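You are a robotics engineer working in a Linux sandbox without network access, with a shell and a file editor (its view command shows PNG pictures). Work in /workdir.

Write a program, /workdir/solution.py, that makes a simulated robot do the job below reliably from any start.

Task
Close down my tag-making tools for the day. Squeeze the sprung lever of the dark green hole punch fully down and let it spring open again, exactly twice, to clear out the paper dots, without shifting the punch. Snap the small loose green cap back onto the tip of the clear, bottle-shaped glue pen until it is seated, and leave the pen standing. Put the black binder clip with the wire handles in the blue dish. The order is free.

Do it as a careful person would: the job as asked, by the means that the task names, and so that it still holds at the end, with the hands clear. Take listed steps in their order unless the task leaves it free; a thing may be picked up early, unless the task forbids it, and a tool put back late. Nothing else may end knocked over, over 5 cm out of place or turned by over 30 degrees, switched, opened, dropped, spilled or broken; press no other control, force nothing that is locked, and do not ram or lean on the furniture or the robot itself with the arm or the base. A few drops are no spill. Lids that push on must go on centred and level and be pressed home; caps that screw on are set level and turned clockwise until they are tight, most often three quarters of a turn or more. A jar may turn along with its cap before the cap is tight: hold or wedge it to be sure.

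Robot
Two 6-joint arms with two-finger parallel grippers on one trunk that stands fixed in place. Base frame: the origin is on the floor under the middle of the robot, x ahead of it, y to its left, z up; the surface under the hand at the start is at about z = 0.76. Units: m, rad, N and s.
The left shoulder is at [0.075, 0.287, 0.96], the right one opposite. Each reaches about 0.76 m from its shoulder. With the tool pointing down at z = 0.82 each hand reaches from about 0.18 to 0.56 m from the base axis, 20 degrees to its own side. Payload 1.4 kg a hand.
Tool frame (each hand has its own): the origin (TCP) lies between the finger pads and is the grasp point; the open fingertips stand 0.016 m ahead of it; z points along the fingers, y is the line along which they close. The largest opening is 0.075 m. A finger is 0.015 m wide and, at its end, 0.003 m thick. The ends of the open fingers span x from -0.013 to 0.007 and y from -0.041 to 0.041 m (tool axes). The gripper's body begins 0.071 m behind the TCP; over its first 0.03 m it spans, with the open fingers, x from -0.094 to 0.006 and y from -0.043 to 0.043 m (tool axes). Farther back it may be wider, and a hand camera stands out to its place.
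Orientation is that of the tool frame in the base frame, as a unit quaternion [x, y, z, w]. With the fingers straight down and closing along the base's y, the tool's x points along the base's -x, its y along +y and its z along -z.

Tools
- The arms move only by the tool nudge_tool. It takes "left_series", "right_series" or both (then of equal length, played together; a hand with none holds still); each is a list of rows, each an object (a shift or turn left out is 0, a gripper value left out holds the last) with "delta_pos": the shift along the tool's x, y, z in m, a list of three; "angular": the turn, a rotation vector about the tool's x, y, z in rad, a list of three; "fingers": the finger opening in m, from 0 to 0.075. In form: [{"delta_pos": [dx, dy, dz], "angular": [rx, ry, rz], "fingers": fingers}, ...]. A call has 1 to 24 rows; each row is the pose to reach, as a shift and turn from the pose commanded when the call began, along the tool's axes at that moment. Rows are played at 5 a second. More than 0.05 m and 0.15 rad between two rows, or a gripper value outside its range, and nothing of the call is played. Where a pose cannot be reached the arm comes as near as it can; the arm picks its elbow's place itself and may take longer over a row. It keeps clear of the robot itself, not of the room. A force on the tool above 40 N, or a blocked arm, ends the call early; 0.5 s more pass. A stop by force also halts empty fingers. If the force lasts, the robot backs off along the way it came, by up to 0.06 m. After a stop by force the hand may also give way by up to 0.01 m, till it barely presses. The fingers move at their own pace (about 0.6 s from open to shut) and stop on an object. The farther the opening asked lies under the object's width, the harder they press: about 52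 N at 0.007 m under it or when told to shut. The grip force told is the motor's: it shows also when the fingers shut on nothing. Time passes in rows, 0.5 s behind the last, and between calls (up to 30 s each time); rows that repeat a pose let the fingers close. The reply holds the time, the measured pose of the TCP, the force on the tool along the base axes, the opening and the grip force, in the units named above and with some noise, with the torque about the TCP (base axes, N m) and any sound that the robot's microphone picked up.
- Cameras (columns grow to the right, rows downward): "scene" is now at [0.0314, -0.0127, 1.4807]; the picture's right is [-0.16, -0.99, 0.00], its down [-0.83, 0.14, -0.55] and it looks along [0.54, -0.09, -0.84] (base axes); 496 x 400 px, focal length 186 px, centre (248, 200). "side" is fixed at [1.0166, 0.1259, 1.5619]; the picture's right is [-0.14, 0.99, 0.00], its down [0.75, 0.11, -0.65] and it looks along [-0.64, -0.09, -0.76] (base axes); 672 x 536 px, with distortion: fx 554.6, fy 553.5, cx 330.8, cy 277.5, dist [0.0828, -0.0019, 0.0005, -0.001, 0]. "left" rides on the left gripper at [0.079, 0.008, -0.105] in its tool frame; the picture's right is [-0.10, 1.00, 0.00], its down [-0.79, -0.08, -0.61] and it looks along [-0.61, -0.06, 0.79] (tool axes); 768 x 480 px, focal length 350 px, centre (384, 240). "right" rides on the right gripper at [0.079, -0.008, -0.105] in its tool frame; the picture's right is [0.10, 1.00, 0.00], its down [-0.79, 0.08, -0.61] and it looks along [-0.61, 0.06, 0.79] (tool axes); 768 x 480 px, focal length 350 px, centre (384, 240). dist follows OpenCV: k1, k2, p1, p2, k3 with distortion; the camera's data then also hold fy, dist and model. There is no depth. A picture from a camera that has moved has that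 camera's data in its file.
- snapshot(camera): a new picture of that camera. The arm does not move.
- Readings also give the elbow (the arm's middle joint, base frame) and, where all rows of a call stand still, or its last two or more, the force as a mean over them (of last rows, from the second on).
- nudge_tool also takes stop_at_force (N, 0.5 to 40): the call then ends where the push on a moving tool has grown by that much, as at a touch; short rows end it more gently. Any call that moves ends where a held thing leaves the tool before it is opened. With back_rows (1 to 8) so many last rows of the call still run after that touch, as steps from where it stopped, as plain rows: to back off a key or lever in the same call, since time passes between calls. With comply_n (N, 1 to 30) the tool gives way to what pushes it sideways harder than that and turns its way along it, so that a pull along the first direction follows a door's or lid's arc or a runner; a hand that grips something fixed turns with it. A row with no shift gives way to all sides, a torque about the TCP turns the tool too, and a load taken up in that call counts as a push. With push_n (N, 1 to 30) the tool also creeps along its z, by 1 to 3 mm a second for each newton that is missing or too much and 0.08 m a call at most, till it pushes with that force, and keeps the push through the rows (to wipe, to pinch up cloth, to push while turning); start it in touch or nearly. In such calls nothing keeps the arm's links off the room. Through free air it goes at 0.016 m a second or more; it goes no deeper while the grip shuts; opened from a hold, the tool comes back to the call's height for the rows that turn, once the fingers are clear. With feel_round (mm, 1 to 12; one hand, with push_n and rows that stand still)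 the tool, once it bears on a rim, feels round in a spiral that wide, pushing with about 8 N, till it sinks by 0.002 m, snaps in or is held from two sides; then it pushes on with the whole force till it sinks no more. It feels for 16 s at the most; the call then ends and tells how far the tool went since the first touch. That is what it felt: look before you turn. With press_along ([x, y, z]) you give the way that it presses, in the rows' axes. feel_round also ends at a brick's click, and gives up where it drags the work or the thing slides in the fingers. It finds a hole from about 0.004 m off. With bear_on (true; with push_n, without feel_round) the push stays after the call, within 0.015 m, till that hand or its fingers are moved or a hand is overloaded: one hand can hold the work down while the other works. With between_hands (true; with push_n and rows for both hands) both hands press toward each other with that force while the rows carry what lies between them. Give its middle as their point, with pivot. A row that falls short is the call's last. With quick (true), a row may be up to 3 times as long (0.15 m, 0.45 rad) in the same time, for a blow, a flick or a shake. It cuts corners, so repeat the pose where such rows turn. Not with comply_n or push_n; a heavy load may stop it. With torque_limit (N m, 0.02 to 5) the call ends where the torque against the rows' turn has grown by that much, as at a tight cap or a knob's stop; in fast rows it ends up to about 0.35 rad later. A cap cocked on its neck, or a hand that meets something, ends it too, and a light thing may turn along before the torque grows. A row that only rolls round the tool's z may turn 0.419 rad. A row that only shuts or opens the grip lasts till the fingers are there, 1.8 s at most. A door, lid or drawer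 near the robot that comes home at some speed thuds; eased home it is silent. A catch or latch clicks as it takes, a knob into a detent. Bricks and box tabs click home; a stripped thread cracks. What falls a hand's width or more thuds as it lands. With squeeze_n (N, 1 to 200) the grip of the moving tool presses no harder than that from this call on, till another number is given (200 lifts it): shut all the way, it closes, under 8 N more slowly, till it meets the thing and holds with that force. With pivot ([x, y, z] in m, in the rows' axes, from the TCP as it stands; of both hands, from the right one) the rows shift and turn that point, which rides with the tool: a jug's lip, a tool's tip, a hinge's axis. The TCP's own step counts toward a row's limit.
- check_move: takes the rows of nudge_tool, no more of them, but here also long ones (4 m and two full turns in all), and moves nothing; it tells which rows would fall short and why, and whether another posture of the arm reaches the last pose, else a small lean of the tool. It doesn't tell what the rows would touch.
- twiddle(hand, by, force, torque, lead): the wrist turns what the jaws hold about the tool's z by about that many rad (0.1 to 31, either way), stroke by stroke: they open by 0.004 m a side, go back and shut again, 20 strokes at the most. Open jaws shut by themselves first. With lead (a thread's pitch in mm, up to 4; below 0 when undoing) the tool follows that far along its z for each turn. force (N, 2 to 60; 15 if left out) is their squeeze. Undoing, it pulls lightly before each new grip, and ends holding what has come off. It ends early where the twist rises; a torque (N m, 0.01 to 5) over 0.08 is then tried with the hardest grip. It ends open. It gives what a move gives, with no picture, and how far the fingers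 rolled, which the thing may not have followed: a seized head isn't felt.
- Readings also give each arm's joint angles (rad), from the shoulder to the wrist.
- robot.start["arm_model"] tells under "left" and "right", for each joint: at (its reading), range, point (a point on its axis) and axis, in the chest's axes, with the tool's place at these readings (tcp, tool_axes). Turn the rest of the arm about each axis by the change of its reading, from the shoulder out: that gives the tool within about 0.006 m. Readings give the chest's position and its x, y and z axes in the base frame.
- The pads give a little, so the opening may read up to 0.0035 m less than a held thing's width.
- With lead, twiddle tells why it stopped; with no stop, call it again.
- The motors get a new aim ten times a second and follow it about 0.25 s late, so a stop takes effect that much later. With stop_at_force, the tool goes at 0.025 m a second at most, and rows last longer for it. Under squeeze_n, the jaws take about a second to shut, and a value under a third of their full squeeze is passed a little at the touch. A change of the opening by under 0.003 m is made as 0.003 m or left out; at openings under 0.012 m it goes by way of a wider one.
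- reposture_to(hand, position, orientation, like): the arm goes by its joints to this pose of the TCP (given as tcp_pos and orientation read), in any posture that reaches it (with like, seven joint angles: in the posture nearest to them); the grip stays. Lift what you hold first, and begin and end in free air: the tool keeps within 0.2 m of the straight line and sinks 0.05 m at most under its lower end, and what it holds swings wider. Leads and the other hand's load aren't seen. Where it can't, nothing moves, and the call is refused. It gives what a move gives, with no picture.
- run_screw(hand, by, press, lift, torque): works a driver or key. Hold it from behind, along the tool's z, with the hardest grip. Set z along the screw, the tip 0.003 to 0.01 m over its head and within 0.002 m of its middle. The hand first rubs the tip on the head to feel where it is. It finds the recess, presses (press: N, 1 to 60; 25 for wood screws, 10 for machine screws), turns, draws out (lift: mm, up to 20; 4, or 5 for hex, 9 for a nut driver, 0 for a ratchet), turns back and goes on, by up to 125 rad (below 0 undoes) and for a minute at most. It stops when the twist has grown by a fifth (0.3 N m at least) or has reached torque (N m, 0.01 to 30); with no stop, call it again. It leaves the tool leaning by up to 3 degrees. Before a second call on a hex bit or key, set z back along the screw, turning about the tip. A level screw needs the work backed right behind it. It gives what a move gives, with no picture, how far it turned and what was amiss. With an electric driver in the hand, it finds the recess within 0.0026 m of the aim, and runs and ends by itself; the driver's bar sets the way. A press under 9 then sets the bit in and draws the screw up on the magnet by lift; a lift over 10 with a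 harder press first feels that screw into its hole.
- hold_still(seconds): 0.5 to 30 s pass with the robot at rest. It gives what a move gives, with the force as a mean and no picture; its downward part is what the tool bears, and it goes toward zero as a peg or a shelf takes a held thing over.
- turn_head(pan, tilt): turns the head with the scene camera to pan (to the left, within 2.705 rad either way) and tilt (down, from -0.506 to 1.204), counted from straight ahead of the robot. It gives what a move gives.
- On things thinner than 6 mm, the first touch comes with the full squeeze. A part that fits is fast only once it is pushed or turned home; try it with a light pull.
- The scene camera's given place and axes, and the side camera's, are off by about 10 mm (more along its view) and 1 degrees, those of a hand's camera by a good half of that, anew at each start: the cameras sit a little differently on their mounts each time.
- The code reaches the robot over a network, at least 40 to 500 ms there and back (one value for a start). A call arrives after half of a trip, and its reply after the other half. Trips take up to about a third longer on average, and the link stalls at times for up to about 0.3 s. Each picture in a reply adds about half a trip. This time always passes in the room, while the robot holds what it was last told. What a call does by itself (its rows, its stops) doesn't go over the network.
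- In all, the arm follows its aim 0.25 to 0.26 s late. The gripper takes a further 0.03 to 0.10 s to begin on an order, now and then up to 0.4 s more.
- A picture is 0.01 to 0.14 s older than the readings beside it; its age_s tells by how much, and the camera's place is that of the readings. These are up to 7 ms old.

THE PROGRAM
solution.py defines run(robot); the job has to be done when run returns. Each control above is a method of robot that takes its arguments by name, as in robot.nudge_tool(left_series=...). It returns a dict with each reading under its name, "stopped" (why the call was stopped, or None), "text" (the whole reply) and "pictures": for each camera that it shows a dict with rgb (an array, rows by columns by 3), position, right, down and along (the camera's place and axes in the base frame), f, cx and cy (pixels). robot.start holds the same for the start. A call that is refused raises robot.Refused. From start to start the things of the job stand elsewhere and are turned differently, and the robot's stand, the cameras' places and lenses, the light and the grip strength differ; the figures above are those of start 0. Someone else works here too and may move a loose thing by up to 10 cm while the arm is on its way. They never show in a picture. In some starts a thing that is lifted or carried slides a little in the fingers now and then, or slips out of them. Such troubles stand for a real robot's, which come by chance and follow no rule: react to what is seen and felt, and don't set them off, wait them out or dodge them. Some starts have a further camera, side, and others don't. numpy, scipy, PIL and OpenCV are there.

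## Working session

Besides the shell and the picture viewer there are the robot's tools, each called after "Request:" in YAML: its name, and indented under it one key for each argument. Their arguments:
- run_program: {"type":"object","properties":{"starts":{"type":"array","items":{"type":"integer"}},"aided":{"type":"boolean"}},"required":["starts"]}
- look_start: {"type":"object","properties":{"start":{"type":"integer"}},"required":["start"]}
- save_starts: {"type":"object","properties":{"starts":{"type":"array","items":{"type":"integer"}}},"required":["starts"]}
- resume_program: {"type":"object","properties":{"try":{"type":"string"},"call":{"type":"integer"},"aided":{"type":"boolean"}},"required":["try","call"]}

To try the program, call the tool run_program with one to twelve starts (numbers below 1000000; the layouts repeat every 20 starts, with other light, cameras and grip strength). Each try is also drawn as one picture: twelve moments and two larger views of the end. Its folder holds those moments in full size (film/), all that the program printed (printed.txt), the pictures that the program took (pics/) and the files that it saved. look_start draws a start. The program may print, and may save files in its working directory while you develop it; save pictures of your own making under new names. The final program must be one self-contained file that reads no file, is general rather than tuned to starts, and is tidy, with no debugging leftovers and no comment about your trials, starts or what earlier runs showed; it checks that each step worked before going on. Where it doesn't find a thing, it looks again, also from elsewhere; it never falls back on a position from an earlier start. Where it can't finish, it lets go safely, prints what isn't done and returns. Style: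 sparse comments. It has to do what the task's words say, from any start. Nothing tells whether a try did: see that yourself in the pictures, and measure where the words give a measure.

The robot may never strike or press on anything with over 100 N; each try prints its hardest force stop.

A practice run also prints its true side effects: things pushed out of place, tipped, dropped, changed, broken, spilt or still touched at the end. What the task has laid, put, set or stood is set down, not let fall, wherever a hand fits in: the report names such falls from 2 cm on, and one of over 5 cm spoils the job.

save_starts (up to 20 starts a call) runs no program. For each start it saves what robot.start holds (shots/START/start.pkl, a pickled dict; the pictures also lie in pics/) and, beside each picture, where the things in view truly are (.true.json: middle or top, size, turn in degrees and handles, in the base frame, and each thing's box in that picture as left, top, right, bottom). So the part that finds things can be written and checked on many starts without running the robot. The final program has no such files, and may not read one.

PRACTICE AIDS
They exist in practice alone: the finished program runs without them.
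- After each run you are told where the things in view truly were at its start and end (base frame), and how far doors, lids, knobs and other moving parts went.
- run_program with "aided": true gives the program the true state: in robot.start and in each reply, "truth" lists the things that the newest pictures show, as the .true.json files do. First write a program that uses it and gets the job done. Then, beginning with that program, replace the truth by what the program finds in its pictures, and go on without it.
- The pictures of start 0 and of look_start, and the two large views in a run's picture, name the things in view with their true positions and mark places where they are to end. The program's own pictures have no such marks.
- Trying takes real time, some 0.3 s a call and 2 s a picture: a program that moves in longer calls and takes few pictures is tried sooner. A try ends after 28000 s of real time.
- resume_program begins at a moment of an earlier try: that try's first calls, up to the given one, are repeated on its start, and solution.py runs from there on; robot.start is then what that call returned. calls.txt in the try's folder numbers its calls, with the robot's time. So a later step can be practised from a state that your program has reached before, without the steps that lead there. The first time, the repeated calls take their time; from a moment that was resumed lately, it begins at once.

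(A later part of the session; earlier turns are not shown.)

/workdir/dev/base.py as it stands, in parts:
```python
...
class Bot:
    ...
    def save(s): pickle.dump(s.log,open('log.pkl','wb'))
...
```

Request:
run_program:
  starts: [200,201,202,203,204,205,206,207,208,209]

```text
start 200: the program ran to its end; ended at 348 s after 200 calls; force stops 0; side effects: none; picture: runs/036_start200/film.png
truly, at the start (base frame, m): punch lever middle [0.333, -0.191, 0.81], turned to -0.0 degrees (shut 0.0, open 22.0); glue pen middle [0.382, -0.062, 0.817], turned -58.0 degrees; binder clip middle [0.433, 0.09, 0.768], turned 45.0 degrees; blue sorting dish middle [0.722, 0.173, 0.776], turned -109.0 degrees; one-hole punch middle [0.322, -0.18, 0.78], turned -135.0 degrees; cap of the glue pen middle [0.481, -0.014, 0.769], turned -135.0 degrees; stapler arm middle [0.461, -0.359, 0.774], turned to -0.0 degrees (shut 0.0, open 7.0); staple magazine middle [0.444, -0.373, 0.774], turned to -0.0 degrees (shut 0.0, open 4.0); rose-gold stapler middle [0.437, -0.382, 0.774], turned -32.0 degrees; cream hang card with a checked header middle [0.582, -0.235, 0.762], turned -130.0 degrees; brown kraft card middle [0.475, -0.388, 0.76], turned -101.0 degrees; aged tan card middle [0.547, -0.356, 0.761], turned -180.0 degrees; plain white card middle [0.608, -0.244, 0.76], turned -142.0 degrees; strip of tape backing middle [0.555, -0.381, 0.762], its own corners [[0.557, -0.366, 0.763], [0.546, -0.392, 0.762], [0.552, -0.396, 0.762], [0.564, -0.368, 0.763]], 100% lying open; blue side tab of the game carton middle [0.662, -0.139, 0.772], turned to -0.0 degrees (shut -5.0, open 150.0); windmill postage stamp middle [0.658, -0.266, 0.762], turned -131.0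 degrees
truly, at the end (base frame, m): punch lever middle [0.333, -0.191, 0.81], turned to -0.0 degrees (shut 0.0, open 22.0); glue pen middle [0.384, -0.063, 0.817], turned -58.0 degrees; binder clip middle [0.708, 0.179, 0.776], turned 80.0 degrees; blue sorting dish middle [0.72, 0.174, 0.776], turned -109.0 degrees; strip of white gauze middle [0.223, -0.477, 0.761], its own corners [[0.257, -0.412, 0.761], [0.16, -0.521, 0.76], [0.187, -0.544, 0.76], [0.283, -0.434, 0.762]], 96% lying open; art brush middle [0.35, -0.612, 0.765], turned -45.0 degrees; rose-gold stapler middle [0.437, -0.382, 0.774], turned -32.0 degrees; staple magazine middle [0.444, -0.373, 0.774], turned to -0.0 degrees (shut 0.0, open 4.0); pale yellow card middle [0.456, -0.495, 0.76], turned -141.0 degrees; stapler arm middle [0.461, -0.359, 0.774], turned to -0.0 degrees (shut 0.0, open 7.0); brown kraft card middle [0.475, -0.388, 0.76], turned -101.0 degrees; cut-out tea card middle [0.488, -0.555, 0.764], turned -149.0 degrees; open white scrap box middle [0.513, -0.565, 0.782], turned -139.0 degrees; narrow dust flap of the white box middle [0.553, -0.515, 0.81], turned to -0.0 degrees (shut 155.0, open 0.0); piece of inked corrugated board middle [0.55, -0.486, 0.762], turned -135.0 degrees; strip of peeled liner middle [0.546, -0.496, 0.764], turned -152.0 degrees
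truly, parts that move: punch lever turns from 0 (shut) to 22 (open) degrees: -0 at the start, -0 to 22 on the way, -0 at the end; stapler arm turns from 0 (shut) to 7 (open) degrees: -0 at the start, -0 to -0 on the way, -0 at the end; staple magazine turns from 0 (shut) to 4 (open) degrees: -0 at the start, -0 to -0 on the way, -0 at the end; blue side tab of the game carton turns from -5 (shut) to 150 (open) degrees: -0 at the start, -0 to -0 on the way, -0 at the end; narrow dust flap of the white box turns from 155 (shut) to 0 (open) degrees: -0 at the start, -0 to -0 on the way, -0 at the end; barcode flap of the game carton turns from -5 (shut) to 150 (open) degrees: -0 at the start, -0 to -0 on the way, -0 at the end

start 201: the program ran to its end; ended at 274 s after 184 calls; force stops 0; side effects: none; picture: runs/036_start201/film.png
truly, at the start (base frame, m): punch lever middle [0.333, -0.12, 0.81], turned to -0.0 degrees (shut 0.0, open 22.0); glue pen middle [0.479, -0.064, 0.817], turned 123.0 degrees; binder clip middle [0.483, 0.199, 0.768], turned 127.0 degrees; blue sorting dish middle [0.547, 0.121, 0.776], turned -53.0 degrees; one-hole punch middle [0.322, -0.11, 0.78], turned -135.0 degrees; cap of the glue pen middle [0.481, 0.057, 0.769], turned -135.0 degrees; stapler arm middle [0.461, -0.288, 0.774], turned to -0.0 degrees (shut 0.0, open 7.0); staple magazine middle [0.444, -0.302, 0.774], turned to -0.0 degrees (shut 0.0, open 4.0); rose-gold stapler middle [0.437, -0.311, 0.774], turned -32.0 degrees; brown kraft card middle [0.475, -0.318, 0.76], turned -101.0 degrees; cream hang card with a checked header middle [0.582, -0.164, 0.762], turned -130.0 degrees; aged tan card middle [0.547, -0.285, 0.761], turned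 -180.0 degrees; plain white card middle [0.608, -0.173, 0.76], turned -142.0 degrees; strip of tape backing middle [0.555, -0.31, 0.762], its own corners [[0.557, -0.296, 0.763], [0.546, -0.321, 0.762], [0.552, -0.326, 0.762], [0.564, -0.298, 0.763]], 100% lying open; blue side tab of the game carton middle [0.661, -0.069, 0.772], turned to -0.0 degrees (shut -5.0, open 150.0); thin torn strip middle [0.596, -0.312, 0.76], its own corners [[0.601, -0.289, 0.76], [0.582, -0.332, 0.76], [0.585, -0.334, 0.76], [0.601, -0.314, 0.76]], 100% lying open
truly, at the end (base frame, m): punch lever middle [0.333, -0.12, 0.81], turned to -0.0 degrees (shut 0.0, open 22.0); glue pen middle [0.479, -0.064, 0.817], turned 123.0 degrees; binder clip middle [0.54, 0.124, 0.772], turned 71.0 degrees; blue sorting dish middle [0.547, 0.121, 0.776], turned -53.0 degrees; art brush middle [0.35, -0.541, 0.765], turned -45.0 degrees; pale yellow card middle [0.456, -0.424, 0.76], turned -141.0 degrees; rose-gold stapler middle [0.437, -0.311, 0.774], turned -32.0 degrees; cut-out tea card middle [0.488, -0.484, 0.764], turned -149.0 degrees; open white scrap box middle [0.512, -0.495, 0.782], turned -139.0 degrees; staple magazine middle [0.444, -0.302, 0.774], turned to -0.0 degrees (shut 0.0, open 4.0); narrow dust flap of the white box middle [0.553, -0.445, 0.81], turned to -0.0 degrees (shut 155.0, open 0.0); cut-out ticket card middle [0.525, -0.524, 0.764], turned -123.0 degrees; stapler arm middle [0.461, -0.288, 0.774], turned to -0.0 degrees (shut 0.0, open 7.0); brown kraft card middle [0.475, -0.318, 0.76], turned -101.0 degrees; cap of the craft glue middle [0.609, -0.468, 0.884], turned 177.0 degrees; strip of peeled liner middle [0.545, -0.426, 0.764], turned -152.0 degrees
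truly, parts that move: punch lever turns from 0 (shut) to 22 (open) degrees: -0 at the start, -0 to 22 on the way, -0 at the end; stapler arm turns from 0 (shut) to 7 (open) degrees: -0 at the start, -0 to -0 on the way, -0 at the end; staple magazine turns from 0 (shut) to 4 (open) degrees: -0 at the start, -0 to -0 on the way, -0 at the end; blue side tab of the game carton turns from -5 (shut) to 150 (open) degrees: -0 at the start, -0 to -0 on the way, -0 at the end; narrow dust flap of the white box turns from 155 (shut) to 0 (open) degrees: -0 at the start, -0 to -0 on the way, -0 at the end; barcode flap of the game carton turns from -5 (shut) to 150 (open) degrees: -0 at the start, -0 to -0 on the way, -0 at the end

start 202: the program ran to its end; ended at 292 s after 179 calls; force stops 0; side effects: none; picture: runs/036_start202/film.png
truly, at the start (base frame, m): punch lever middle [0.297, -0.156, 0.81], turned to -0.0 degrees (shut 0.0, open 22.0); glue pen middle [0.387, 0.057, 0.817], turned -159.0 degrees; binder clip middle [0.5, 0.138, 0.768], turned 18.0 degrees; blue sorting dish middle [0.615, 0.086, 0.776], turned 20.0 degrees; one-hole punch middle [0.286, -0.145, 0.78], turned -135.0 degrees; cap of the glue pen middle [0.445, 0.021, 0.769], turned -135.0 degrees; stapler arm middle [0.426, -0.324, 0.774], turned to -0.0 degrees (shut 0.0, open 7.0); staple magazine middle [0.408, -0.337, 0.774], turned to -0.0 degrees (shut 0.0, open 4.0); rose-gold stapler middle [0.402, -0.347, 0.774], turned -32.0 degrees; cream hang card with a checked header middle [0.547, -0.199, 0.762], turned -130.0 degrees; brown kraft card middle [0.439, -0.353, 0.76], turned -101.0 degrees; aged tan card middle [0.512, -0.32, 0.761], turned -180.0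 degrees; plain white card middle [0.573, -0.209, 0.76], turned -142.0 degrees; strip of tape backing middle [0.52, -0.346, 0.762], its own corners [[0.522, -0.331, 0.763], [0.51, -0.357, 0.762], [0.517, -0.361, 0.762], [0.528, -0.333, 0.763]], 100% lying open; blue side tab of the game carton middle [0.626, -0.104, 0.772], turned to -0.0 degrees (shut -5.0, open 150.0); strip of white gauze middle [0.187, -0.442, 0.761], its own corners [[0.221, -0.377, 0.761], [0.124, -0.485, 0.76], [0.152, -0.509, 0.76], [0.248, -0.398, 0.762]], 96% lying open
truly, at the end (base frame, m): punch lever middle [0.298, -0.155, 0.81], turned to -0.0 degrees (shut 0.0, open 22.0); glue pen middle [0.387, 0.057, 0.817], turned -158.0 degrees; binder clip middle [0.608, 0.089, 0.772], turned 70.0 degrees; blue sorting dish middle [0.615, 0.086, 0.776], turned 20.0 degrees; strip of white gauze middle [0.187, -0.442, 0.761], its own corners [[0.221, -0.377, 0.761], [0.124, -0.485, 0.76], [0.152, -0.509, 0.76], [0.248, -0.398, 0.762]], 96% lying open; art brush middle [0.315, -0.576, 0.765], turned -45.0 degrees; pale yellow card middle [0.421, -0.46, 0.76], turned -141.0 degrees; rose-gold stapler middle [0.402, -0.347, 0.774], turned -32.0 degrees; staple magazine middle [0.408, -0.337, 0.774], turned to -0.0 degrees (shut 0.0, open 4.0); cut-out tea card middle [0.452, -0.519, 0.764], turned -149.0 degrees; stapler arm middle [0.426, -0.324, 0.774], turned to -0.0 degrees (shut 0.0, open 7.0); open white scrap box middle [0.477, -0.53, 0.782], turned -139.0 degrees; brown kraft card middle [0.439, -0.353, 0.76], turned -101.0 degrees; narrow dust flap of the white box middle [0.518, -0.48, 0.81], turned to -0.0 degrees (shut 155.0, open 0.0); cut-out ticket card middle [0.49, -0.56, 0.764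], turned -123.0 degrees; strip of peeled liner middle [0.51, -0.461, 0.764], turned -152.0 degrees
truly, parts that move: punch lever turns from 0 (shut) to 22 (open) degrees: -0 at the start, -0 to 22 on the way, -0 at the end; stapler arm turns from 0 (shut) to 7 (open) degrees: -0 at the start, -0 to -0 on the way, -0 at the end; staple magazine turns from 0 (shut) to 4 (open) degrees: -0 at the start, -0 to -0 on the way, -0 at the end; blue side tab of the game carton turns from -5 (shut) to 150 (open) degrees: -0 at the start, -0 to -0 on the way, -0 at the end; narrow dust flap of the white box turns from 155 (shut) to 0 (open) degrees: -0 at the start, -0 to -0 on the way, -0 at the end; barcode flap of the game carton turns from -5 (shut) to 150 (open) degrees: -0 at the start, -0 to -0 on the way, -0 at the end

start 203: the program ran to its end; ended at 314 s after 200 calls; force stops 0; side effects: none; picture: runs/036_start203/film.png
truly, at the start (base frame, m): punch lever middle [0.262, -0.191, 0.81], turned to -0.0 degrees (shut 0.0, open 22.0); glue pen middle [0.438, -0.061, 0.817], turned -107.0 degrees; binder clip middle [0.351, 0.071, 0.768], turned -72.0 degrees; blue sorting dish middle [0.535, 0.25, 0.776], turned -57.0 degrees; one-hole punch middle [0.251, -0.18, 0.78], turned -135.0 degrees; cap of the glue pen middle [0.41, -0.014, 0.769], turned -135.0 degrees; stapler arm middle [0.39, -0.359, 0.774], turned to -0.0 degrees (shut 0.0, open 7.0); cream hang card with a checked header middle [0.511, -0.235, 0.762], turned -130.0 degrees; staple magazine middle [0.373, -0.373, 0.774], turned to -0.0 degrees (shut 0.0, open 4.0); rose-gold stapler middle [0.366, -0.382, 0.774], turned -32.0 degrees; plain white card middle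 [0.538, -0.244, 0.76], turned -142.0 degrees; brown kraft card middle [0.404, -0.388, 0.76], turned -101.0 degrees; aged tan card middle [0.477, -0.356, 0.761], turned -180.0 degrees; blue side tab of the game carton middle [0.591, -0.14, 0.772], turned to -0.0 degrees (shut -5.0, open 150.0); strip of tape backing middle [0.485, -0.381, 0.762], its own corners [[0.486, -0.366, 0.763], [0.475, -0.392, 0.762], [0.482, -0.396, 0.762], [0.493, -0.368, 0.763]], 100% lying open; windmill postage stamp middle [0.587, -0.266, 0.762], turned -131.0 degrees
truly, at the end (base frame, m): punch lever middle [0.262, -0.191, 0.81], turned to -0.0 degrees (shut 0.0, open 22.0); glue pen middle [0.439, -0.065, 0.817], turned -106.0 degrees; binder clip middle [0.541, 0.249, 0.772], turned -96.0 degrees; blue sorting dish middle [0.535, 0.25, 0.776], turned -57.0 degrees; rose-gold stapler middle [0.366, -0.382, 0.774], turned -32.0 degrees; art brush middle [0.279, -0.612, 0.765], turned -45.0 degrees; pale yellow card middle [0.385, -0.495, 0.76], turned -141.0 degrees; staple magazine middle [0.373, -0.373, 0.774], turned to -0.0 degrees (shut 0.0, open 4.0); stapler arm middle [0.39, -0.359, 0.774], turned to -0.0 degrees (shut 0.0, open 7.0); cut-out tea card middle [0.417, -0.555, 0.764], turned -149.0 degrees; brown kraft card middle [0.404, -0.388, 0.76], turned -101.0 degrees; narrow dust flap of the white box middle [0.482, -0.515, 0.81], turned to -0.0 degrees (shut 155.0, open 0.0); open white scrap box middle [0.442, -0.565, 0.782], turned -139.0 degrees; piece of inked corrugated board middle [0.479, -0.486, 0.762], turned -135.0 degrees; strip of peeled liner middle [0.475, -0.496, 0.764], turned -152.0 degrees; cut-out ticket card middle [0.455, -0.595, 0.764], turned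 -123.0 degrees
truly, parts that move: punch lever turns from 0 (shut) to 22 (open) degrees: -0 at the start, -0 to 22 on the way, -0 at the end; stapler arm turns from 0 (shut) to 7 (open) degrees: -0 at the start, -0 to -0 on the way, -0 at the end; staple magazine turns from 0 (shut) to 4 (open) degrees: -0 at the start, -0 to -0 on the way, -0 at the end; blue side tab of the game carton turns from -5 (shut) to 150 (open) degrees: -0 at the start, -0 to -0 on the way, -0 at the end; narrow dust flap of the white box turns from 155 (shut) to 0 (open) degrees: -0 at the start, -0 to -0 on the way, -0 at the end; barcode flap of the game carton turns from -5 (shut) to 150 (open) degrees: -0 at the start, -0 to -0 on the way, -0 at the end

start 204: the program ran to its end; ended at 310 s after 197 calls; force stops 0; side effects: none; picture: runs/036_start204/film.png
truly, at the start (base frame, m): punch lever middle [0.333, -0.12, 0.81], turned to -0.0 degrees (shut 0.0, open 22.0); glue pen middle [0.413, -0.072, 0.817], turned -169.0 degrees; binder clip middle [0.589, 0.025, 0.768], turned -161.0 degrees; blue sorting dish middle [0.642, 0.354, 0.776], turned 28.0 degrees; one-hole punch middle [0.322, -0.11, 0.78], turned -135.0 degrees; cap of the glue pen middle [0.481, 0.057, 0.769], turned -135.0 degrees; staple magazine middle [0.444, -0.302, 0.774], turned to -0.0 degrees (shut 0.0, open 4.0); stapler arm middle [0.461, -0.288, 0.774], turned to -0.0 degrees (shut 0.0, open 7.0); rose-gold stapler middle [0.437, -0.311, 0.774], turned -32.0 degrees; brown kraft card middle [0.475, -0.318, 0.76], turned -101.0 degrees; cream hang card with a checked header middle [0.582, -0.164, 0.762], turned -130.0 degrees; aged tan card middle [0.547, -0.285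, 0.761], turned -180.0 degrees; plain white card middle [0.608, -0.173, 0.76], turned -142.0 degrees; strip of tape backing middle [0.555, -0.31, 0.762], its own corners [[0.557, -0.296, 0.763], [0.546, -0.321, 0.762], [0.552, -0.326, 0.762], [0.564, -0.298, 0.763]], 100% lying open
truly, at the end (base frame, m): punch lever middle [0.334, -0.119, 0.81], turned to -0.0 degrees (shut 0.0, open 22.0); glue pen middle [0.414, -0.072, 0.817], turned -169.0 degrees; binder clip middle [0.649, 0.352, 0.772], turned -85.0 degrees; blue sorting dish middle [0.642, 0.354, 0.776], turned 28.0 degrees; strip of white gauze middle [0.223, -0.407, 0.761], its own corners [[0.257, -0.341, 0.761], [0.16, -0.45, 0.76], [0.187, -0.473, 0.76], [0.283, -0.363, 0.762]], 96% lying open; art brush middle [0.35, -0.541, 0.765], turned -45.0 degrees; pale yellow card middle [0.456, -0.424, 0.76], turned -141.0 degrees; rose-gold stapler middle [0.437, -0.311, 0.774], turned -32.0 degrees; cut-out tea card middle [0.488, -0.484, 0.764], turned -149.0 degrees; staple magazine middle [0.444, -0.302, 0.774], turned to -0.0 degrees (shut 0.0, open 4.0); open white scrap box middle [0.513, -0.495, 0.782], turned -139.0 degrees; narrow dust flap of the white box middle [0.553, -0.444, 0.81], turned to -0.0 degrees (shut 155.0, open 0.0); stapler arm middle [0.461, -0.288, 0.774], turned to -0.0 degrees (shut 0.0, open 7.0); brown kraft card middle [0.475, -0.318, 0.76], turned -101.0 degrees; cut-out ticket card middle [0.525, -0.524, 0.764], turned -123.0 degrees; strip of peeled liner middle [0.546, -0.426, 0.764], turned -152.0 degrees
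truly, parts that move: punch lever turns from 0 (shut) to 22 (open) degrees: -0 at the start, -0 to 22 on the way, -0 at the end; staple magazine turns from 0 (shut) to 4 (open) degrees: -0 at the start, -0 to -0 on the way, -0 at the end; stapler arm turns from 0 (shut) to 7 (open) degrees: -0 at the start, -0 to -0 on the way, -0 at the end; narrow dust flap of the white box turns from 155 (shut) to 0 (open) degrees: -0 at the start, -0 to -0 on the way, -0 at the end; blue side tab of the game carton turns from -5 (shut) to 150 (open) degrees: -0 at the start, -0 to -0 on the way, -0 at the end; barcode flap of the game carton turns from -5 (shut) to 150 (open) degrees: -0 at the start, -0 to -0 on the way, -0 at the end

start 205: the program ran to its end; ended at 383 s after 185 calls; force stops 0; side effects: none; picture: runs/036_start205/film.png
truly, at the start (base frame, m): punch lever middle [0.297, -0.156, 0.81], turned to -0.0 degrees (shut 0.0, open 22.0); glue pen middle [0.313, -0.044, 0.817], turned -103.0 degrees; binder clip middle [0.467, 0.087, 0.768], turned 22.0 degrees; blue sorting dish middle [0.641, 0.234, 0.776], turned 15.0 degrees; one-hole punch middle [0.286, -0.145, 0.78], turned -135.0 degrees; cap of the glue pen middle [0.445, 0.021, 0.769], turned -135.0 degrees; stapler arm middle [0.426, -0.324, 0.774], turned to -0.0 degrees (shut 0.0, open 7.0); staple magazine middle [0.408, -0.337, 0.774], turned to -0.0 degrees (shut 0.0, open 4.0); rose-gold stapler middle [0.402, -0.347, 0.774], turned -32.0 degrees; cream hang card with a checked header middle [0.547, -0.199, 0.762], turned -130.0 degrees; brown kraft card middle [0.439, -0.353, 0.76], turned -101.0 degrees; plain white card middle [0.573, -0.209, 0.76], turned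 -142.0 degrees; aged tan card middle [0.512, -0.32, 0.761], turned -180.0 degrees; strip of tape backing middle [0.52, -0.346, 0.762], its own corners [[0.522, -0.331, 0.763], [0.51, -0.357, 0.762], [0.517, -0.361, 0.762], [0.528, -0.333, 0.763]], 100% lying open; blue side tab of the game carton middle [0.626, -0.104, 0.772], turned to -0.0 degrees (shut -5.0, open 150.0)
truly, at the end (base frame, m): punch lever middle [0.298, -0.155, 0.81], turned to -0.0 degrees (shut 0.0, open 22.0); glue pen middle [0.312, -0.043, 0.817], turned -104.0 degrees; binder clip middle [0.633, 0.234, 0.774], turned 84.0 degrees; blue sorting dish middle [0.641, 0.234, 0.776], turned 15.0 degrees; art brush middle [0.315, -0.576, 0.765], turned -45.0 degrees; pale yellow card middle [0.421, -0.46, 0.76], turned -141.0 degrees; rose-gold stapler middle [0.402, -0.347, 0.774], turned -32.0 degrees; staple magazine middle [0.408, -0.337, 0.774], turned to -0.0 degrees (shut 0.0, open 4.0); cut-out tea card middle [0.452, -0.519, 0.764], turned -149.0 degrees; stapler arm middle [0.426, -0.324, 0.774], turned to -0.0 degrees (shut 0.0, open 7.0); open white scrap box middle [0.477, -0.53, 0.782], turned -139.0 degrees; brown kraft card middle [0.439, -0.353, 0.76], turned -101.0 degrees; narrow dust flap of the white box middle [0.518, -0.48, 0.81], turned to -0.0 degrees (shut 155.0, open 0.0); cut-out ticket card middle [0.49, -0.56, 0.764], turned -123.0 degrees; cap of the craft glue middle [0.574, -0.503, 0.884], turned 177.0 degrees; strip of peeled liner middle [0.51, -0.461, 0.764], turned -152.0 degrees
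truly, parts that move: punch lever turns from 0 (shut) to 22 (open) degrees: -0 at the start, -0 to 22 on the way, -0 at the end; stapler arm turns from 0 (shut) to 7 (open) degrees: -0 at the start, -0 to -0 on the way, -0 at the end; staple magazine turns from 0 (shut) to 4 (open) degrees: -0 at the start, -0 to -0 on the way, -0 at the end; blue side tab of the game carton turns from -5 (shut) to 150 (open) degrees: -0 at the start, -0 to -0 on the way, -0 at the end; narrow dust flap of the white box turns from 155 (shut) to 0 (open) degrees: -0 at the start, -0 to -0 on the way, -0 at the end; barcode flap of the game carton turns from -5 (shut) to 150 (open) degrees: -0 at the start, -0 to -0 on the way, -0 at the end

start 206: the program ran to its end; ended at 300 s after 177 calls; force stops 0; side effects: none; picture: runs/036_start206/film.png
truly, at the start (base frame, m): punch lever middle [0.262, -0.191, 0.81], turned to -0.0 degrees (shut 0.0, open 22.0); glue pen middle [0.342, 0.013, 0.817], turned 3.0 degrees; binder clip middle [0.357, 0.117, 0.768], turned 119.0 degrees; blue sorting dish middle [0.651, 0.216, 0.776], turned 72.0 degrees; one-hole punch middle [0.251, -0.18, 0.78], turned -135.0 degrees; cap of the glue pen middle [0.41, -0.014, 0.769], turned -135.0 degrees; stapler arm middle [0.39, -0.359, 0.774], turned to -0.0 degrees (shut 0.0, open 7.0); cream hang card with a checked header middle [0.511, -0.235, 0.762], turned -130.0 degrees; staple magazine middle [0.373, -0.373, 0.774], turned to -0.0 degrees (shut 0.0, open 4.0); rose-gold stapler middle [0.366, -0.382, 0.774], turned -32.0 degrees; plain white card middle [0.538, -0.244, 0.76], turned -142.0 degrees; blue side tab of the game carton middle [0.591, -0.14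, 0.772], turned to -0.0 degrees (shut -5.0, open 150.0); brown kraft card middle [0.404, -0.388, 0.76], turned -101.0 degrees; aged tan card middle [0.477, -0.356, 0.761], turned -180.0 degrees; barcode flap of the game carton middle [0.63, -0.061, 0.772], turned to -0.0 degrees (shut -5.0, open 150.0)
truly, at the end (base frame, m): punch lever middle [0.262, -0.191, 0.81], turned to -0.0 degrees (shut 0.0, open 22.0); glue pen middle [0.342, 0.013, 0.817], turned 3.0 degrees; binder clip middle [0.644, 0.217, 0.772], turned 81.0 degrees; blue sorting dish middle [0.651, 0.216, 0.776], turned 72.0 degrees; strip of white gauze middle [0.152, -0.477, 0.761], its own corners [[0.186, -0.412, 0.761], [0.089, -0.521, 0.76], [0.116, -0.544, 0.76], [0.213, -0.434, 0.762]], 96% lying open; rose-gold stapler middle [0.366, -0.382, 0.774], turned -32.0 degrees; pale yellow card middle [0.385, -0.495, 0.76], turned -141.0 degrees; art brush middle [0.279, -0.612, 0.765], turned -45.0 degrees; staple magazine middle [0.373, -0.373, 0.774], turned to -0.0 degrees (shut 0.0, open 4.0); stapler arm middle [0.39, -0.359, 0.774], turned to -0.0 degrees (shut 0.0, open 7.0); cut-out tea card middle [0.417, -0.555, 0.764], turned -149.0 degrees; brown kraft card middle [0.404, -0.388, 0.76], turned -101.0 degrees; narrow dust flap of the white box middle [0.482, -0.515, 0.81], turned to -0.0 degrees (shut 155.0, open 0.0); open white scrap box middle [0.442, -0.565, 0.782], turned -139.0 degrees; piece of inked corrugated board middle [0.479, -0.486, 0.762], turned -135.0 degrees; strip of peeled liner middle [0.475, -0.497, 0.764], turned -152.0 degrees
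truly, parts that move: punch lever turns from 0 (shut) to 22 (open) degrees: -0 at the start, -0 to 22 on the way, -0 at the end; stapler arm turns from 0 (shut) to 7 (open) degrees: -0 at the start, -0 to -0 on the way, -0 at the end; staple magazine turns from 0 (shut) to 4 (open) degrees: -0 at the start, -0 to -0 on the way, -0 at the end; blue side tab of the game carton turns from -5 (shut) to 150 (open) degrees: -0 at the start, -0 to -0 on the way, -0 at the end; barcode flap of the game carton turns from -5 (shut) to 150 (open) degrees: -0 at the start, -0 to -0 on the way, -0 at the end; narrow dust flap of the white box turns from 155 (shut) to 0 (open) degrees: -0 at the start, -0 to -0 on the way, -0 at the end

start 207: the program ran to its end; ended at 331 s after 182 calls; force stops 0; side effects: none; picture: runs/036_start207/film.png
truly, at the start (base frame, m): punch lever middle [0.297, -0.156, 0.81], turned to -0.0 degrees (shut 0.0, open 22.0); glue pen middle [0.463, -0.035, 0.817], turned 15.0 degrees; binder clip middle [0.538, 0.12, 0.768], turned 128.0 degrees; blue sorting dish middle [0.66, 0.204, 0.776], turned -37.0 degrees; one-hole punch middle [0.286, -0.145, 0.78], turned -135.0 degrees; cap of the glue pen middle [0.445, 0.021, 0.769], turned -135.0 degrees; stapler arm middle [0.426, -0.324, 0.774], turned to -0.0 degrees (shut 0.0, open 7.0); staple magazine middle [0.408, -0.337, 0.774], turned to -0.0 degrees (shut 0.0, open 4.0); rose-gold stapler middle [0.402, -0.347, 0.774], turned -32.0 degrees; cream hang card with a checked header middle [0.547, -0.199, 0.762], turned -130.0 degrees; brown kraft card middle [0.439, -0.353, 0.76], turned -101.0 degrees; aged tan card middle [0.512, -0.32, 0.761], turned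 -180.0 degrees; plain white card middle [0.573, -0.209, 0.76], turned -142.0 degrees; strip of tape backing middle [0.52, -0.346, 0.762], its own corners [[0.522, -0.331, 0.763], [0.51, -0.357, 0.762], [0.517, -0.361, 0.762], [0.528, -0.333, 0.763]], 100% lying open; blue side tab of the game carton middle [0.626, -0.104, 0.772], turned to -0.0 degrees (shut -5.0, open 150.0); thin torn strip middle [0.561, -0.347, 0.76], its own corners [[0.565, -0.325, 0.76], [0.546, -0.367, 0.76], [0.549, -0.369, 0.76], [0.565, -0.349, 0.76]], 100% lying open
truly, at the end (base frame, m): punch lever middle [0.298, -0.155, 0.81], turned to -0.0 degrees (shut 0.0, open 22.0); glue pen middle [0.464, -0.035, 0.817], turned 15.0 degrees; binder clip middle [0.653, 0.205, 0.772], turned 81.0 degrees; blue sorting dish middle [0.66, 0.204, 0.776], turned -37.0 degrees; art brush middle [0.315, -0.576, 0.765], turned -45.0 degrees; pale yellow card middle [0.421, -0.46, 0.76], turned -141.0 degrees; rose-gold stapler middle [0.402, -0.347, 0.774], turned -32.0 degrees; staple magazine middle [0.408, -0.337, 0.774], turned to -0.0 degrees (shut 0.0, open 4.0); cut-out tea card middle [0.452, -0.519, 0.764], turned -149.0 degrees; open white scrap box middle [0.477, -0.53, 0.782], turned -139.0 degrees; stapler arm middle [0.426, -0.324, 0.774], turned to -0.0 degrees (shut 0.0, open 7.0); narrow dust flap of the white box middle [0.518, -0.48, 0.81], turned to -0.0 degrees (shut 155.0, open 0.0); brown kraft card middle [0.439, -0.353, 0.76], turned -101.0 degrees; cut-out ticket card middle [0.49, -0.56, 0.764], turned -123.0 degrees; strip of peeled liner middle [0.51, -0.461, 0.764], turned -152.0 degrees; piece of inked corrugated board middle [0.515, -0.451, 0.762], turned -135.0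 degrees
truly, parts that move: punch lever turns from 0 (shut) to 22 (open) degrees: -0 at the start, -0 to 22 on the way, -0 at the end; stapler arm turns from 0 (shut) to 7 (open) degrees: -0 at the start, -0 to -0 on the way, -0 at the end; staple magazine turns from 0 (shut) to 4 (open) degrees: -0 at the start, -0 to -0 on the way, -0 at the end; blue side tab of the game carton turns from -5 (shut) to 150 (open) degrees: -0 at the start, -0 to -0 on the way, -0 at the end; narrow dust flap of the white box turns from 155 (shut) to 0 (open) degrees: -0 at the start, -0 to -0 on the way, -0 at the end; barcode flap of the game carton turns from -5 (shut) to 150 (open) degrees: -0 at the start, -0 to -0 on the way, -0 at the end

start 208: the program ran to its end; ended at 289 s after 182 calls; force stops 0; side effects: none; picture: runs/036_start208/film.png
truly, at the start (base frame, m): punch lever middle [0.333, -0.191, 0.81], turned to -0.0 degrees (shut 0.0, open 22.0); glue pen middle [0.545, -0.042, 0.817], turned 165.0 degrees; binder clip middle [0.482, 0.156, 0.768], turned 96.0 degrees; blue sorting dish middle [0.629, 0.198, 0.776], turned 54.0 degrees; one-hole punch middle [0.322, -0.18, 0.78], turned -135.0 degrees; cap of the glue pen middle [0.481, -0.014, 0.769], turned -135.0 degrees; stapler arm middle [0.461, -0.359, 0.774], turned to -0.0 degrees (shut 0.0, open 7.0); staple magazine middle [0.444, -0.373, 0.774], turned to -0.0 degrees (shut 0.0, open 4.0); rose-gold stapler middle [0.437, -0.382, 0.774], turned -32.0 degrees; cream hang card with a checked header middle [0.582, -0.235, 0.762], turned -130.0 degrees; brown kraft card middle [0.475, -0.388, 0.76], turned -101.0 degrees; plain white card middle [0.608, -0.244, 0.76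], turned -142.0 degrees; aged tan card middle [0.547, -0.356, 0.761], turned -180.0 degrees; blue side tab of the game carton middle [0.662, -0.139, 0.772], turned to -0.0 degrees (shut -5.0, open 150.0); strip of tape backing middle [0.555, -0.381, 0.762], its own corners [[0.557, -0.366, 0.763], [0.546, -0.392, 0.762], [0.552, -0.396, 0.762], [0.564, -0.368, 0.763]], 100% lying open; windmill postage stamp middle [0.658, -0.266, 0.762], turned -131.0 degrees
truly, at the end (base frame, m): punch lever middle [0.333, -0.191, 0.81], turned to -0.0 degrees (shut 0.0, open 22.0); glue pen middle [0.546, -0.042, 0.817], turned 165.0 degrees; binder clip middle [0.621, 0.198, 0.774], turned 79.0 degrees; blue sorting dish middle [0.629, 0.198, 0.776], turned 54.0 degrees; strip of white gauze middle [0.223, -0.477, 0.761], its own corners [[0.257, -0.412, 0.761], [0.16, -0.521, 0.76], [0.187, -0.544, 0.76], [0.283, -0.434, 0.762]], 96% lying open; art brush middle [0.35, -0.612, 0.765], turned -45.0 degrees; rose-gold stapler middle [0.437, -0.382, 0.774], turned -32.0 degrees; pale yellow card middle [0.456, -0.495, 0.76], turned -141.0 degrees; staple magazine middle [0.444, -0.373, 0.774], turned to -0.0 degrees (shut 0.0, open 4.0); stapler arm middle [0.461, -0.359, 0.774], turned to -0.0 degrees (shut 0.0, open 7.0); brown kraft card middle [0.475, -0.388, 0.76], turned -101.0 degrees; cut-out tea card middle [0.488, -0.555, 0.764], turned -149.0 degrees; open white scrap box middle [0.513, -0.565, 0.782], turned -139.0 degrees; narrow dust flap of the white box middle [0.553, -0.515, 0.81], turned to -0.0 degrees (shut 155.0, open 0.0); piece of inked corrugated board middle [0.55, -0.486, 0.762], turned -135.0 degrees; strip of peeled liner middle [0.546, -0.496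, 0.764], turned -152.0 degrees
truly, parts that move: punch lever turns from 0 (shut) to 22 (open) degrees: -0 at the start, -0 to 22 on the way, -0 at the end; stapler arm turns from 0 (shut) to 7 (open) degrees: -0 at the start, -0 to -0 on the way, -0 at the end; staple magazine turns from 0 (shut) to 4 (open) degrees: -0 at the start, -0 to -0 on the way, -0 at the end; blue side tab of the game carton turns from -5 (shut) to 150 (open) degrees: -0 at the start, -0 to -0 on the way, -0 at the end; narrow dust flap of the white box turns from 155 (shut) to 0 (open) degrees: -0 at the start, -0 to -0 on the way, -0 at the end; barcode flap of the game carton turns from -5 (shut) to 150 (open) degrees: -0 at the start, -0 to -0 on the way, -0 at the end

start 209: the program ran to its end; ended at 312 s after 169 calls; force stops 0; side effects: none; picture: runs/036_start209/film.png
truly, at the start (base frame, m): punch lever middle [0.333, -0.191, 0.81], turned to -0.0 degrees (shut 0.0, open 22.0); glue pen middle [0.351, 0.012, 0.817], turned -33.0 degrees; binder clip middle [0.591, 0.062, 0.768], turned 40.0 degrees; blue sorting dish middle [0.639, 0.205, 0.776], turned 36.0 degrees; one-hole punch middle [0.322, -0.18, 0.78], turned -135.0 degrees; cap of the glue pen middle [0.481, -0.014, 0.769], turned -135.0 degrees; stapler arm middle [0.461, -0.359, 0.774], turned to -0.0 degrees (shut 0.0, open 7.0); staple magazine middle [0.444, -0.373, 0.774], turned to -0.0 degrees (shut 0.0, open 4.0); rose-gold stapler middle [0.437, -0.382, 0.774], turned -32.0 degrees; cream hang card with a checked header middle [0.582, -0.235, 0.762], turned -130.0 degrees; brown kraft card middle [0.475, -0.388, 0.76], turned -101.0 degrees; plain white card middle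 [0.608, -0.244, 0.76], turned -142.0 degrees
truly, at the end (base frame, m): punch lever middle [0.333, -0.191, 0.81], turned to -0.0 degrees (shut 0.0, open 22.0); glue pen middle [0.352, 0.012, 0.817], turned -33.0 degrees; binder clip middle [0.632, 0.206, 0.772], turned 80.0 degrees; blue sorting dish middle [0.639, 0.205, 0.776], turned 36.0 degrees; strip of white gauze middle [0.223, -0.477, 0.761], its own corners [[0.257, -0.412, 0.761], [0.16, -0.521, 0.76], [0.187, -0.544, 0.76], [0.283, -0.434, 0.762]], 96% lying open; art brush middle [0.35, -0.612, 0.765], turned -45.0 degrees; rose-gold stapler middle [0.437, -0.382, 0.774], turned -32.0 degrees; staple magazine middle [0.444, -0.373, 0.774], turned to -0.0 degrees (shut 0.0, open 4.0); pale yellow card middle [0.456, -0.495, 0.76], turned -141.0 degrees; stapler arm middle [0.461, -0.359, 0.774], turned to -0.0 degrees (shut 0.0, open 7.0); brown kraft card middle [0.475, -0.388, 0.76], turned -101.0 degrees; cut-out tea card middle [0.488, -0.555, 0.764], turned -149.0 degrees; open white scrap box middle [0.512, -0.565, 0.782], turned -139.0 degrees; narrow dust flap of the white box middle [0.553, -0.515, 0.81], turned to -0.0 degrees (shut 155.0, open 0.0); piece of inked corrugated board middle [0.55, -0.486, 0.762], turned -135.0 degrees; strip of peeled liner middle [0.545, -0.497, 0.764], turned -152.0 degrees
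truly, parts that move: punch lever turns from 0 (shut) to 22 (open) degrees: -0 at the start, -0 to 22 on the way, -0 at the end; stapler arm turns from 0 (shut) to 7 (open) degrees: -0 at the start, -0 to -0 on the way, -0 at the end; staple magazine turns from 0 (shut) to 4 (open) degrees: -0 at the start, -0 to -0 on the way, -0 at the end; narrow dust flap of the white box turns from 155 (shut) to 0 (open) degrees: -0 at the start, -0 to -0 on the way, -0 at the end; barcode flap of the game carton turns from -5 (shut) to 150 (open) degrees: -0 at the start, -0 to -0 on the way, -0 at the end; blue side tab of the game carton turns from -5 (shut) to 150 (open) degrees: -0 at the start, -0 to -0 on the way, -0 at the end
```

```bash
cd /workdir && for d in runs/036_start*; do echo "$d: printed=[$(cat $d/printed.txt)] pics=$(ls $d/pics/*.png | wc -l)"; done; ls runs/036_start200 runs/036_start200/film; ls runs/036_start200/pics | tail -12; head -c 1200 runs/036_start200/calls.txt; tail -5 runs/036_start200/calls.txt | cut -c1-250
```

```text
runs/036_start200: printed=[] pics=46
runs/036_start201: printed=[] pics=41
runs/036_start202: printed=[] pics=40
runs/036_start203: printed=[] pics=47
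runs/036_start204: printed=[] pics=46
runs/036_start205: printed=[] pics=46
runs/036_start206: printed=[] pics=41
runs/036_start207: printed=[] pics=42
runs/036_start208: printed=[] pics=40
runs/036_start209: printed=[] pics=39
runs/036_start200:
calls.txt
film
film.png
pics
printed.txt
solution.py

runs/036_start200/film:
00_0s.png
01_18s.png
02_40s.png
03_86s.png
04_104s.png
05_123s.png
06_144s.png
07_173s.png
08_206s.png
09_263s.png
10_310s.png
11_348s.png
171_right.json
171_right.png
173_right.json
173_right.png
202_right.json
202_right.png
226_right.json
226_right.png
230_left.json
230_left.png
232_left.json
232_left.png
1 3.8 s nudge_tool
2 6.2 s nudge_tool
3 6.5 s snapshot
4 9.0 s nudge_tool
5 9.2 s snapshot
6 12.2 s nudge_tool
7 12.5 s snapshot
8 15.2 s nudge_tool
9 15.6 s snapshot
10 18.4 s nudge_tool
11 18.7 s snapshot
12 21.9 s nudge_tool
13 22.3 s snapshot
14 24.8 s nudge_tool
15 25.1 s snapshot
16 28.1 s nudge_tool
17 28.4 s snapshot
18 32.0 s nudge_tool
19 36.3 s nudge_tool
20 36.6 s snapshot
21 39.8 s nudge_tool
22 40.1 s snapshot
23 43.4 s nudge_tool
24 43.7 s snapshot
25 47.0 s nudge_tool
26 47.3 s snapshot
27 50.3 s nudge_tool
28 50.6 s snapshot
29 53.9 s nudge_tool
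30 54.2 s snapshot
31 56.7 s nudge_tool
32 57.0 s snapshot
33 59.9 s nudge_tool
34 60.2 s snapshot
35 86.4 s nudge_tool
36 86.8 s check_move
37 87.2 s check_move
38 91.8 s nudge_tool
39 92.1 s snapshot
40 95.1 s nudge_tool
41 97.2 s nudge_tool
42 98.4 s nudge_tool
43 98.7 s snapshot
44 101.5 s nudge_tool
45 101.8 s snapshot
46 104.0 s nudge_tool
47 104.3 s snapshot
48 106.3 s nudge_tool
49 107.5 s nudge_tool
50 108.7 s nudge_tool
51 109.9 s nudge_tool
52 111.1 s nudge_tool
53 112.3 s nudge_tool
54 115.6 s nudge_tool
55 115.9 s snapshot
56 118.4 s nudge_tool
57 118.8 s check_move
58 121.0 s nudge_tool
59 123.0 s nudge_tool
6196 338.0 s nudge_tool
197 338.2 s snapshot
198 342.2 s nudge_tool
199 342.5 s snapshot
200 347.4 s nudge_tool
```

View /workdir/runs/036_start200/film.png

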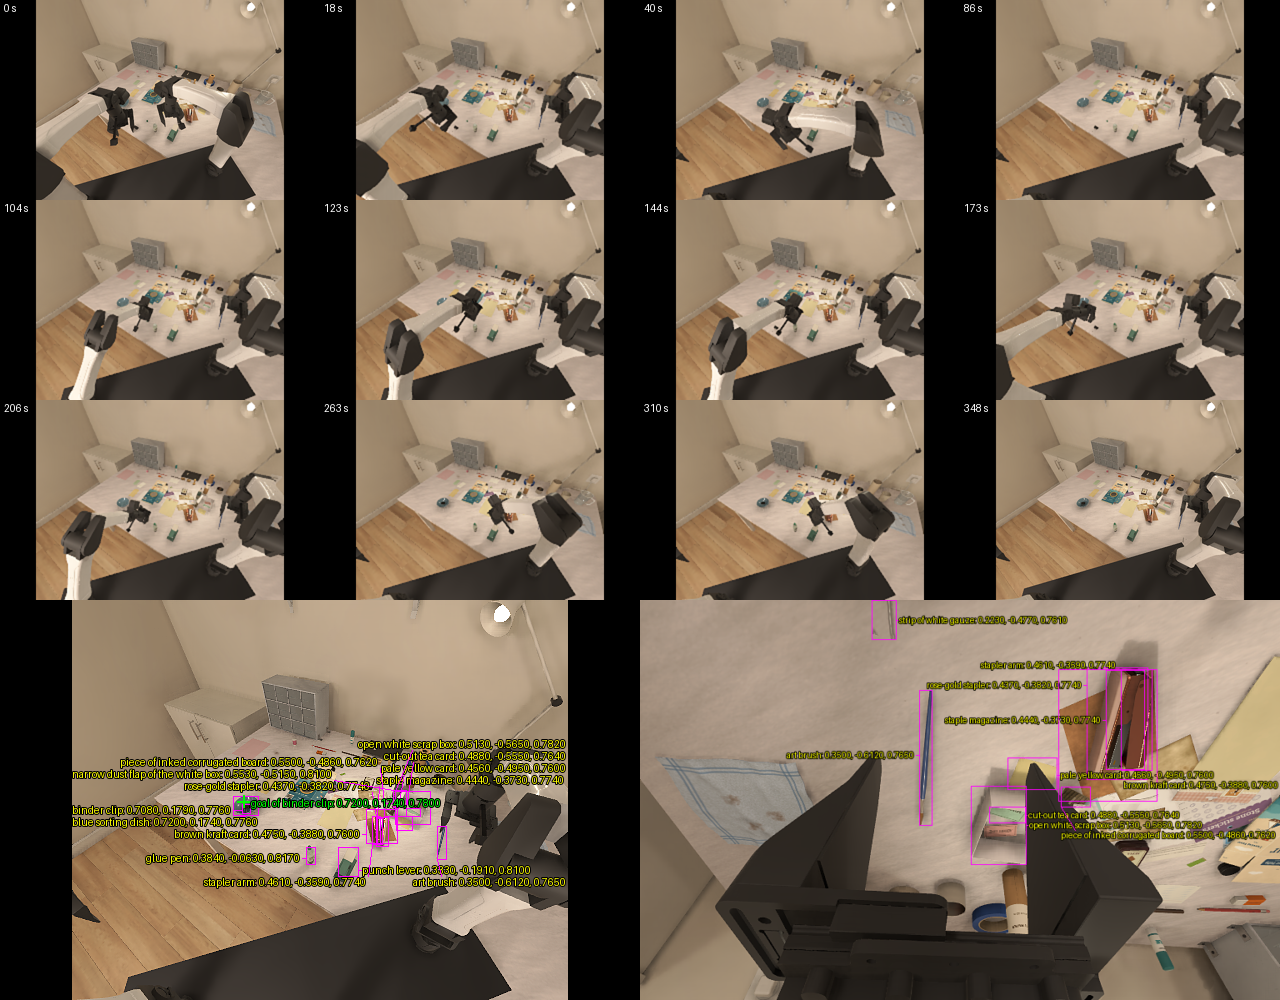

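```bash
cd /workdir && cat runs/036_start200/pics/230_left.json | head -c 900; echo; cat > dev/endsheet.py <<'E'
import sys, glob, json, os, numpy as np, cv2
from PIL import Image, ImageDraw
run = sys.argv[1]
dirs = sorted(glob.glob(f'runs/{run}_start*'))
rows = []
for d in dirs:
    pics = sorted(glob.glob(d + '/pics/*.png'))
    tiles = []
    for f in pics[-3:]:
        im = Image.open(f).convert('RGB')
        a = np.asarray(im).astype(float)
        tiles.append((os.path.basename(f), im))
    rows.append((d, tiles))
W, H = 320, 200
cols = 2
sheet = Image.new('RGB', (W * 3 * cols, H * ((len(rows) + cols - 1) // cols)))
for i, (d, tiles) in enumerate(rows):
    for j, (n, im) in enumerate(tiles):
        t = im.crop((384 - 160, 240 - 110, 384 + 160, 240 + 90)) if j else im.resize((W, H))
        ImageDraw.Draw(t).text((3, 3), d.split('start')[1] + ' ' + n, fill=(255, 255, 0))
        sheet.paste(t, ((i % cols) * 3 * W + j * W, (i // cols) * H))
sheet.save('v/end.png')
E
python3 dev/endsheet.py 036
```

```text
{"position": [0.3136, 0.0215, 1.0301], "right": [0.8015, 0.5978, 0.0155], "down": [0.3922, -0.5451, 0.741], "along": [0.4514, -0.5878, -0.6713], "f": 349.5, "cx": 384.0, "cy": 240.0, "age_s": 0.024}
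```

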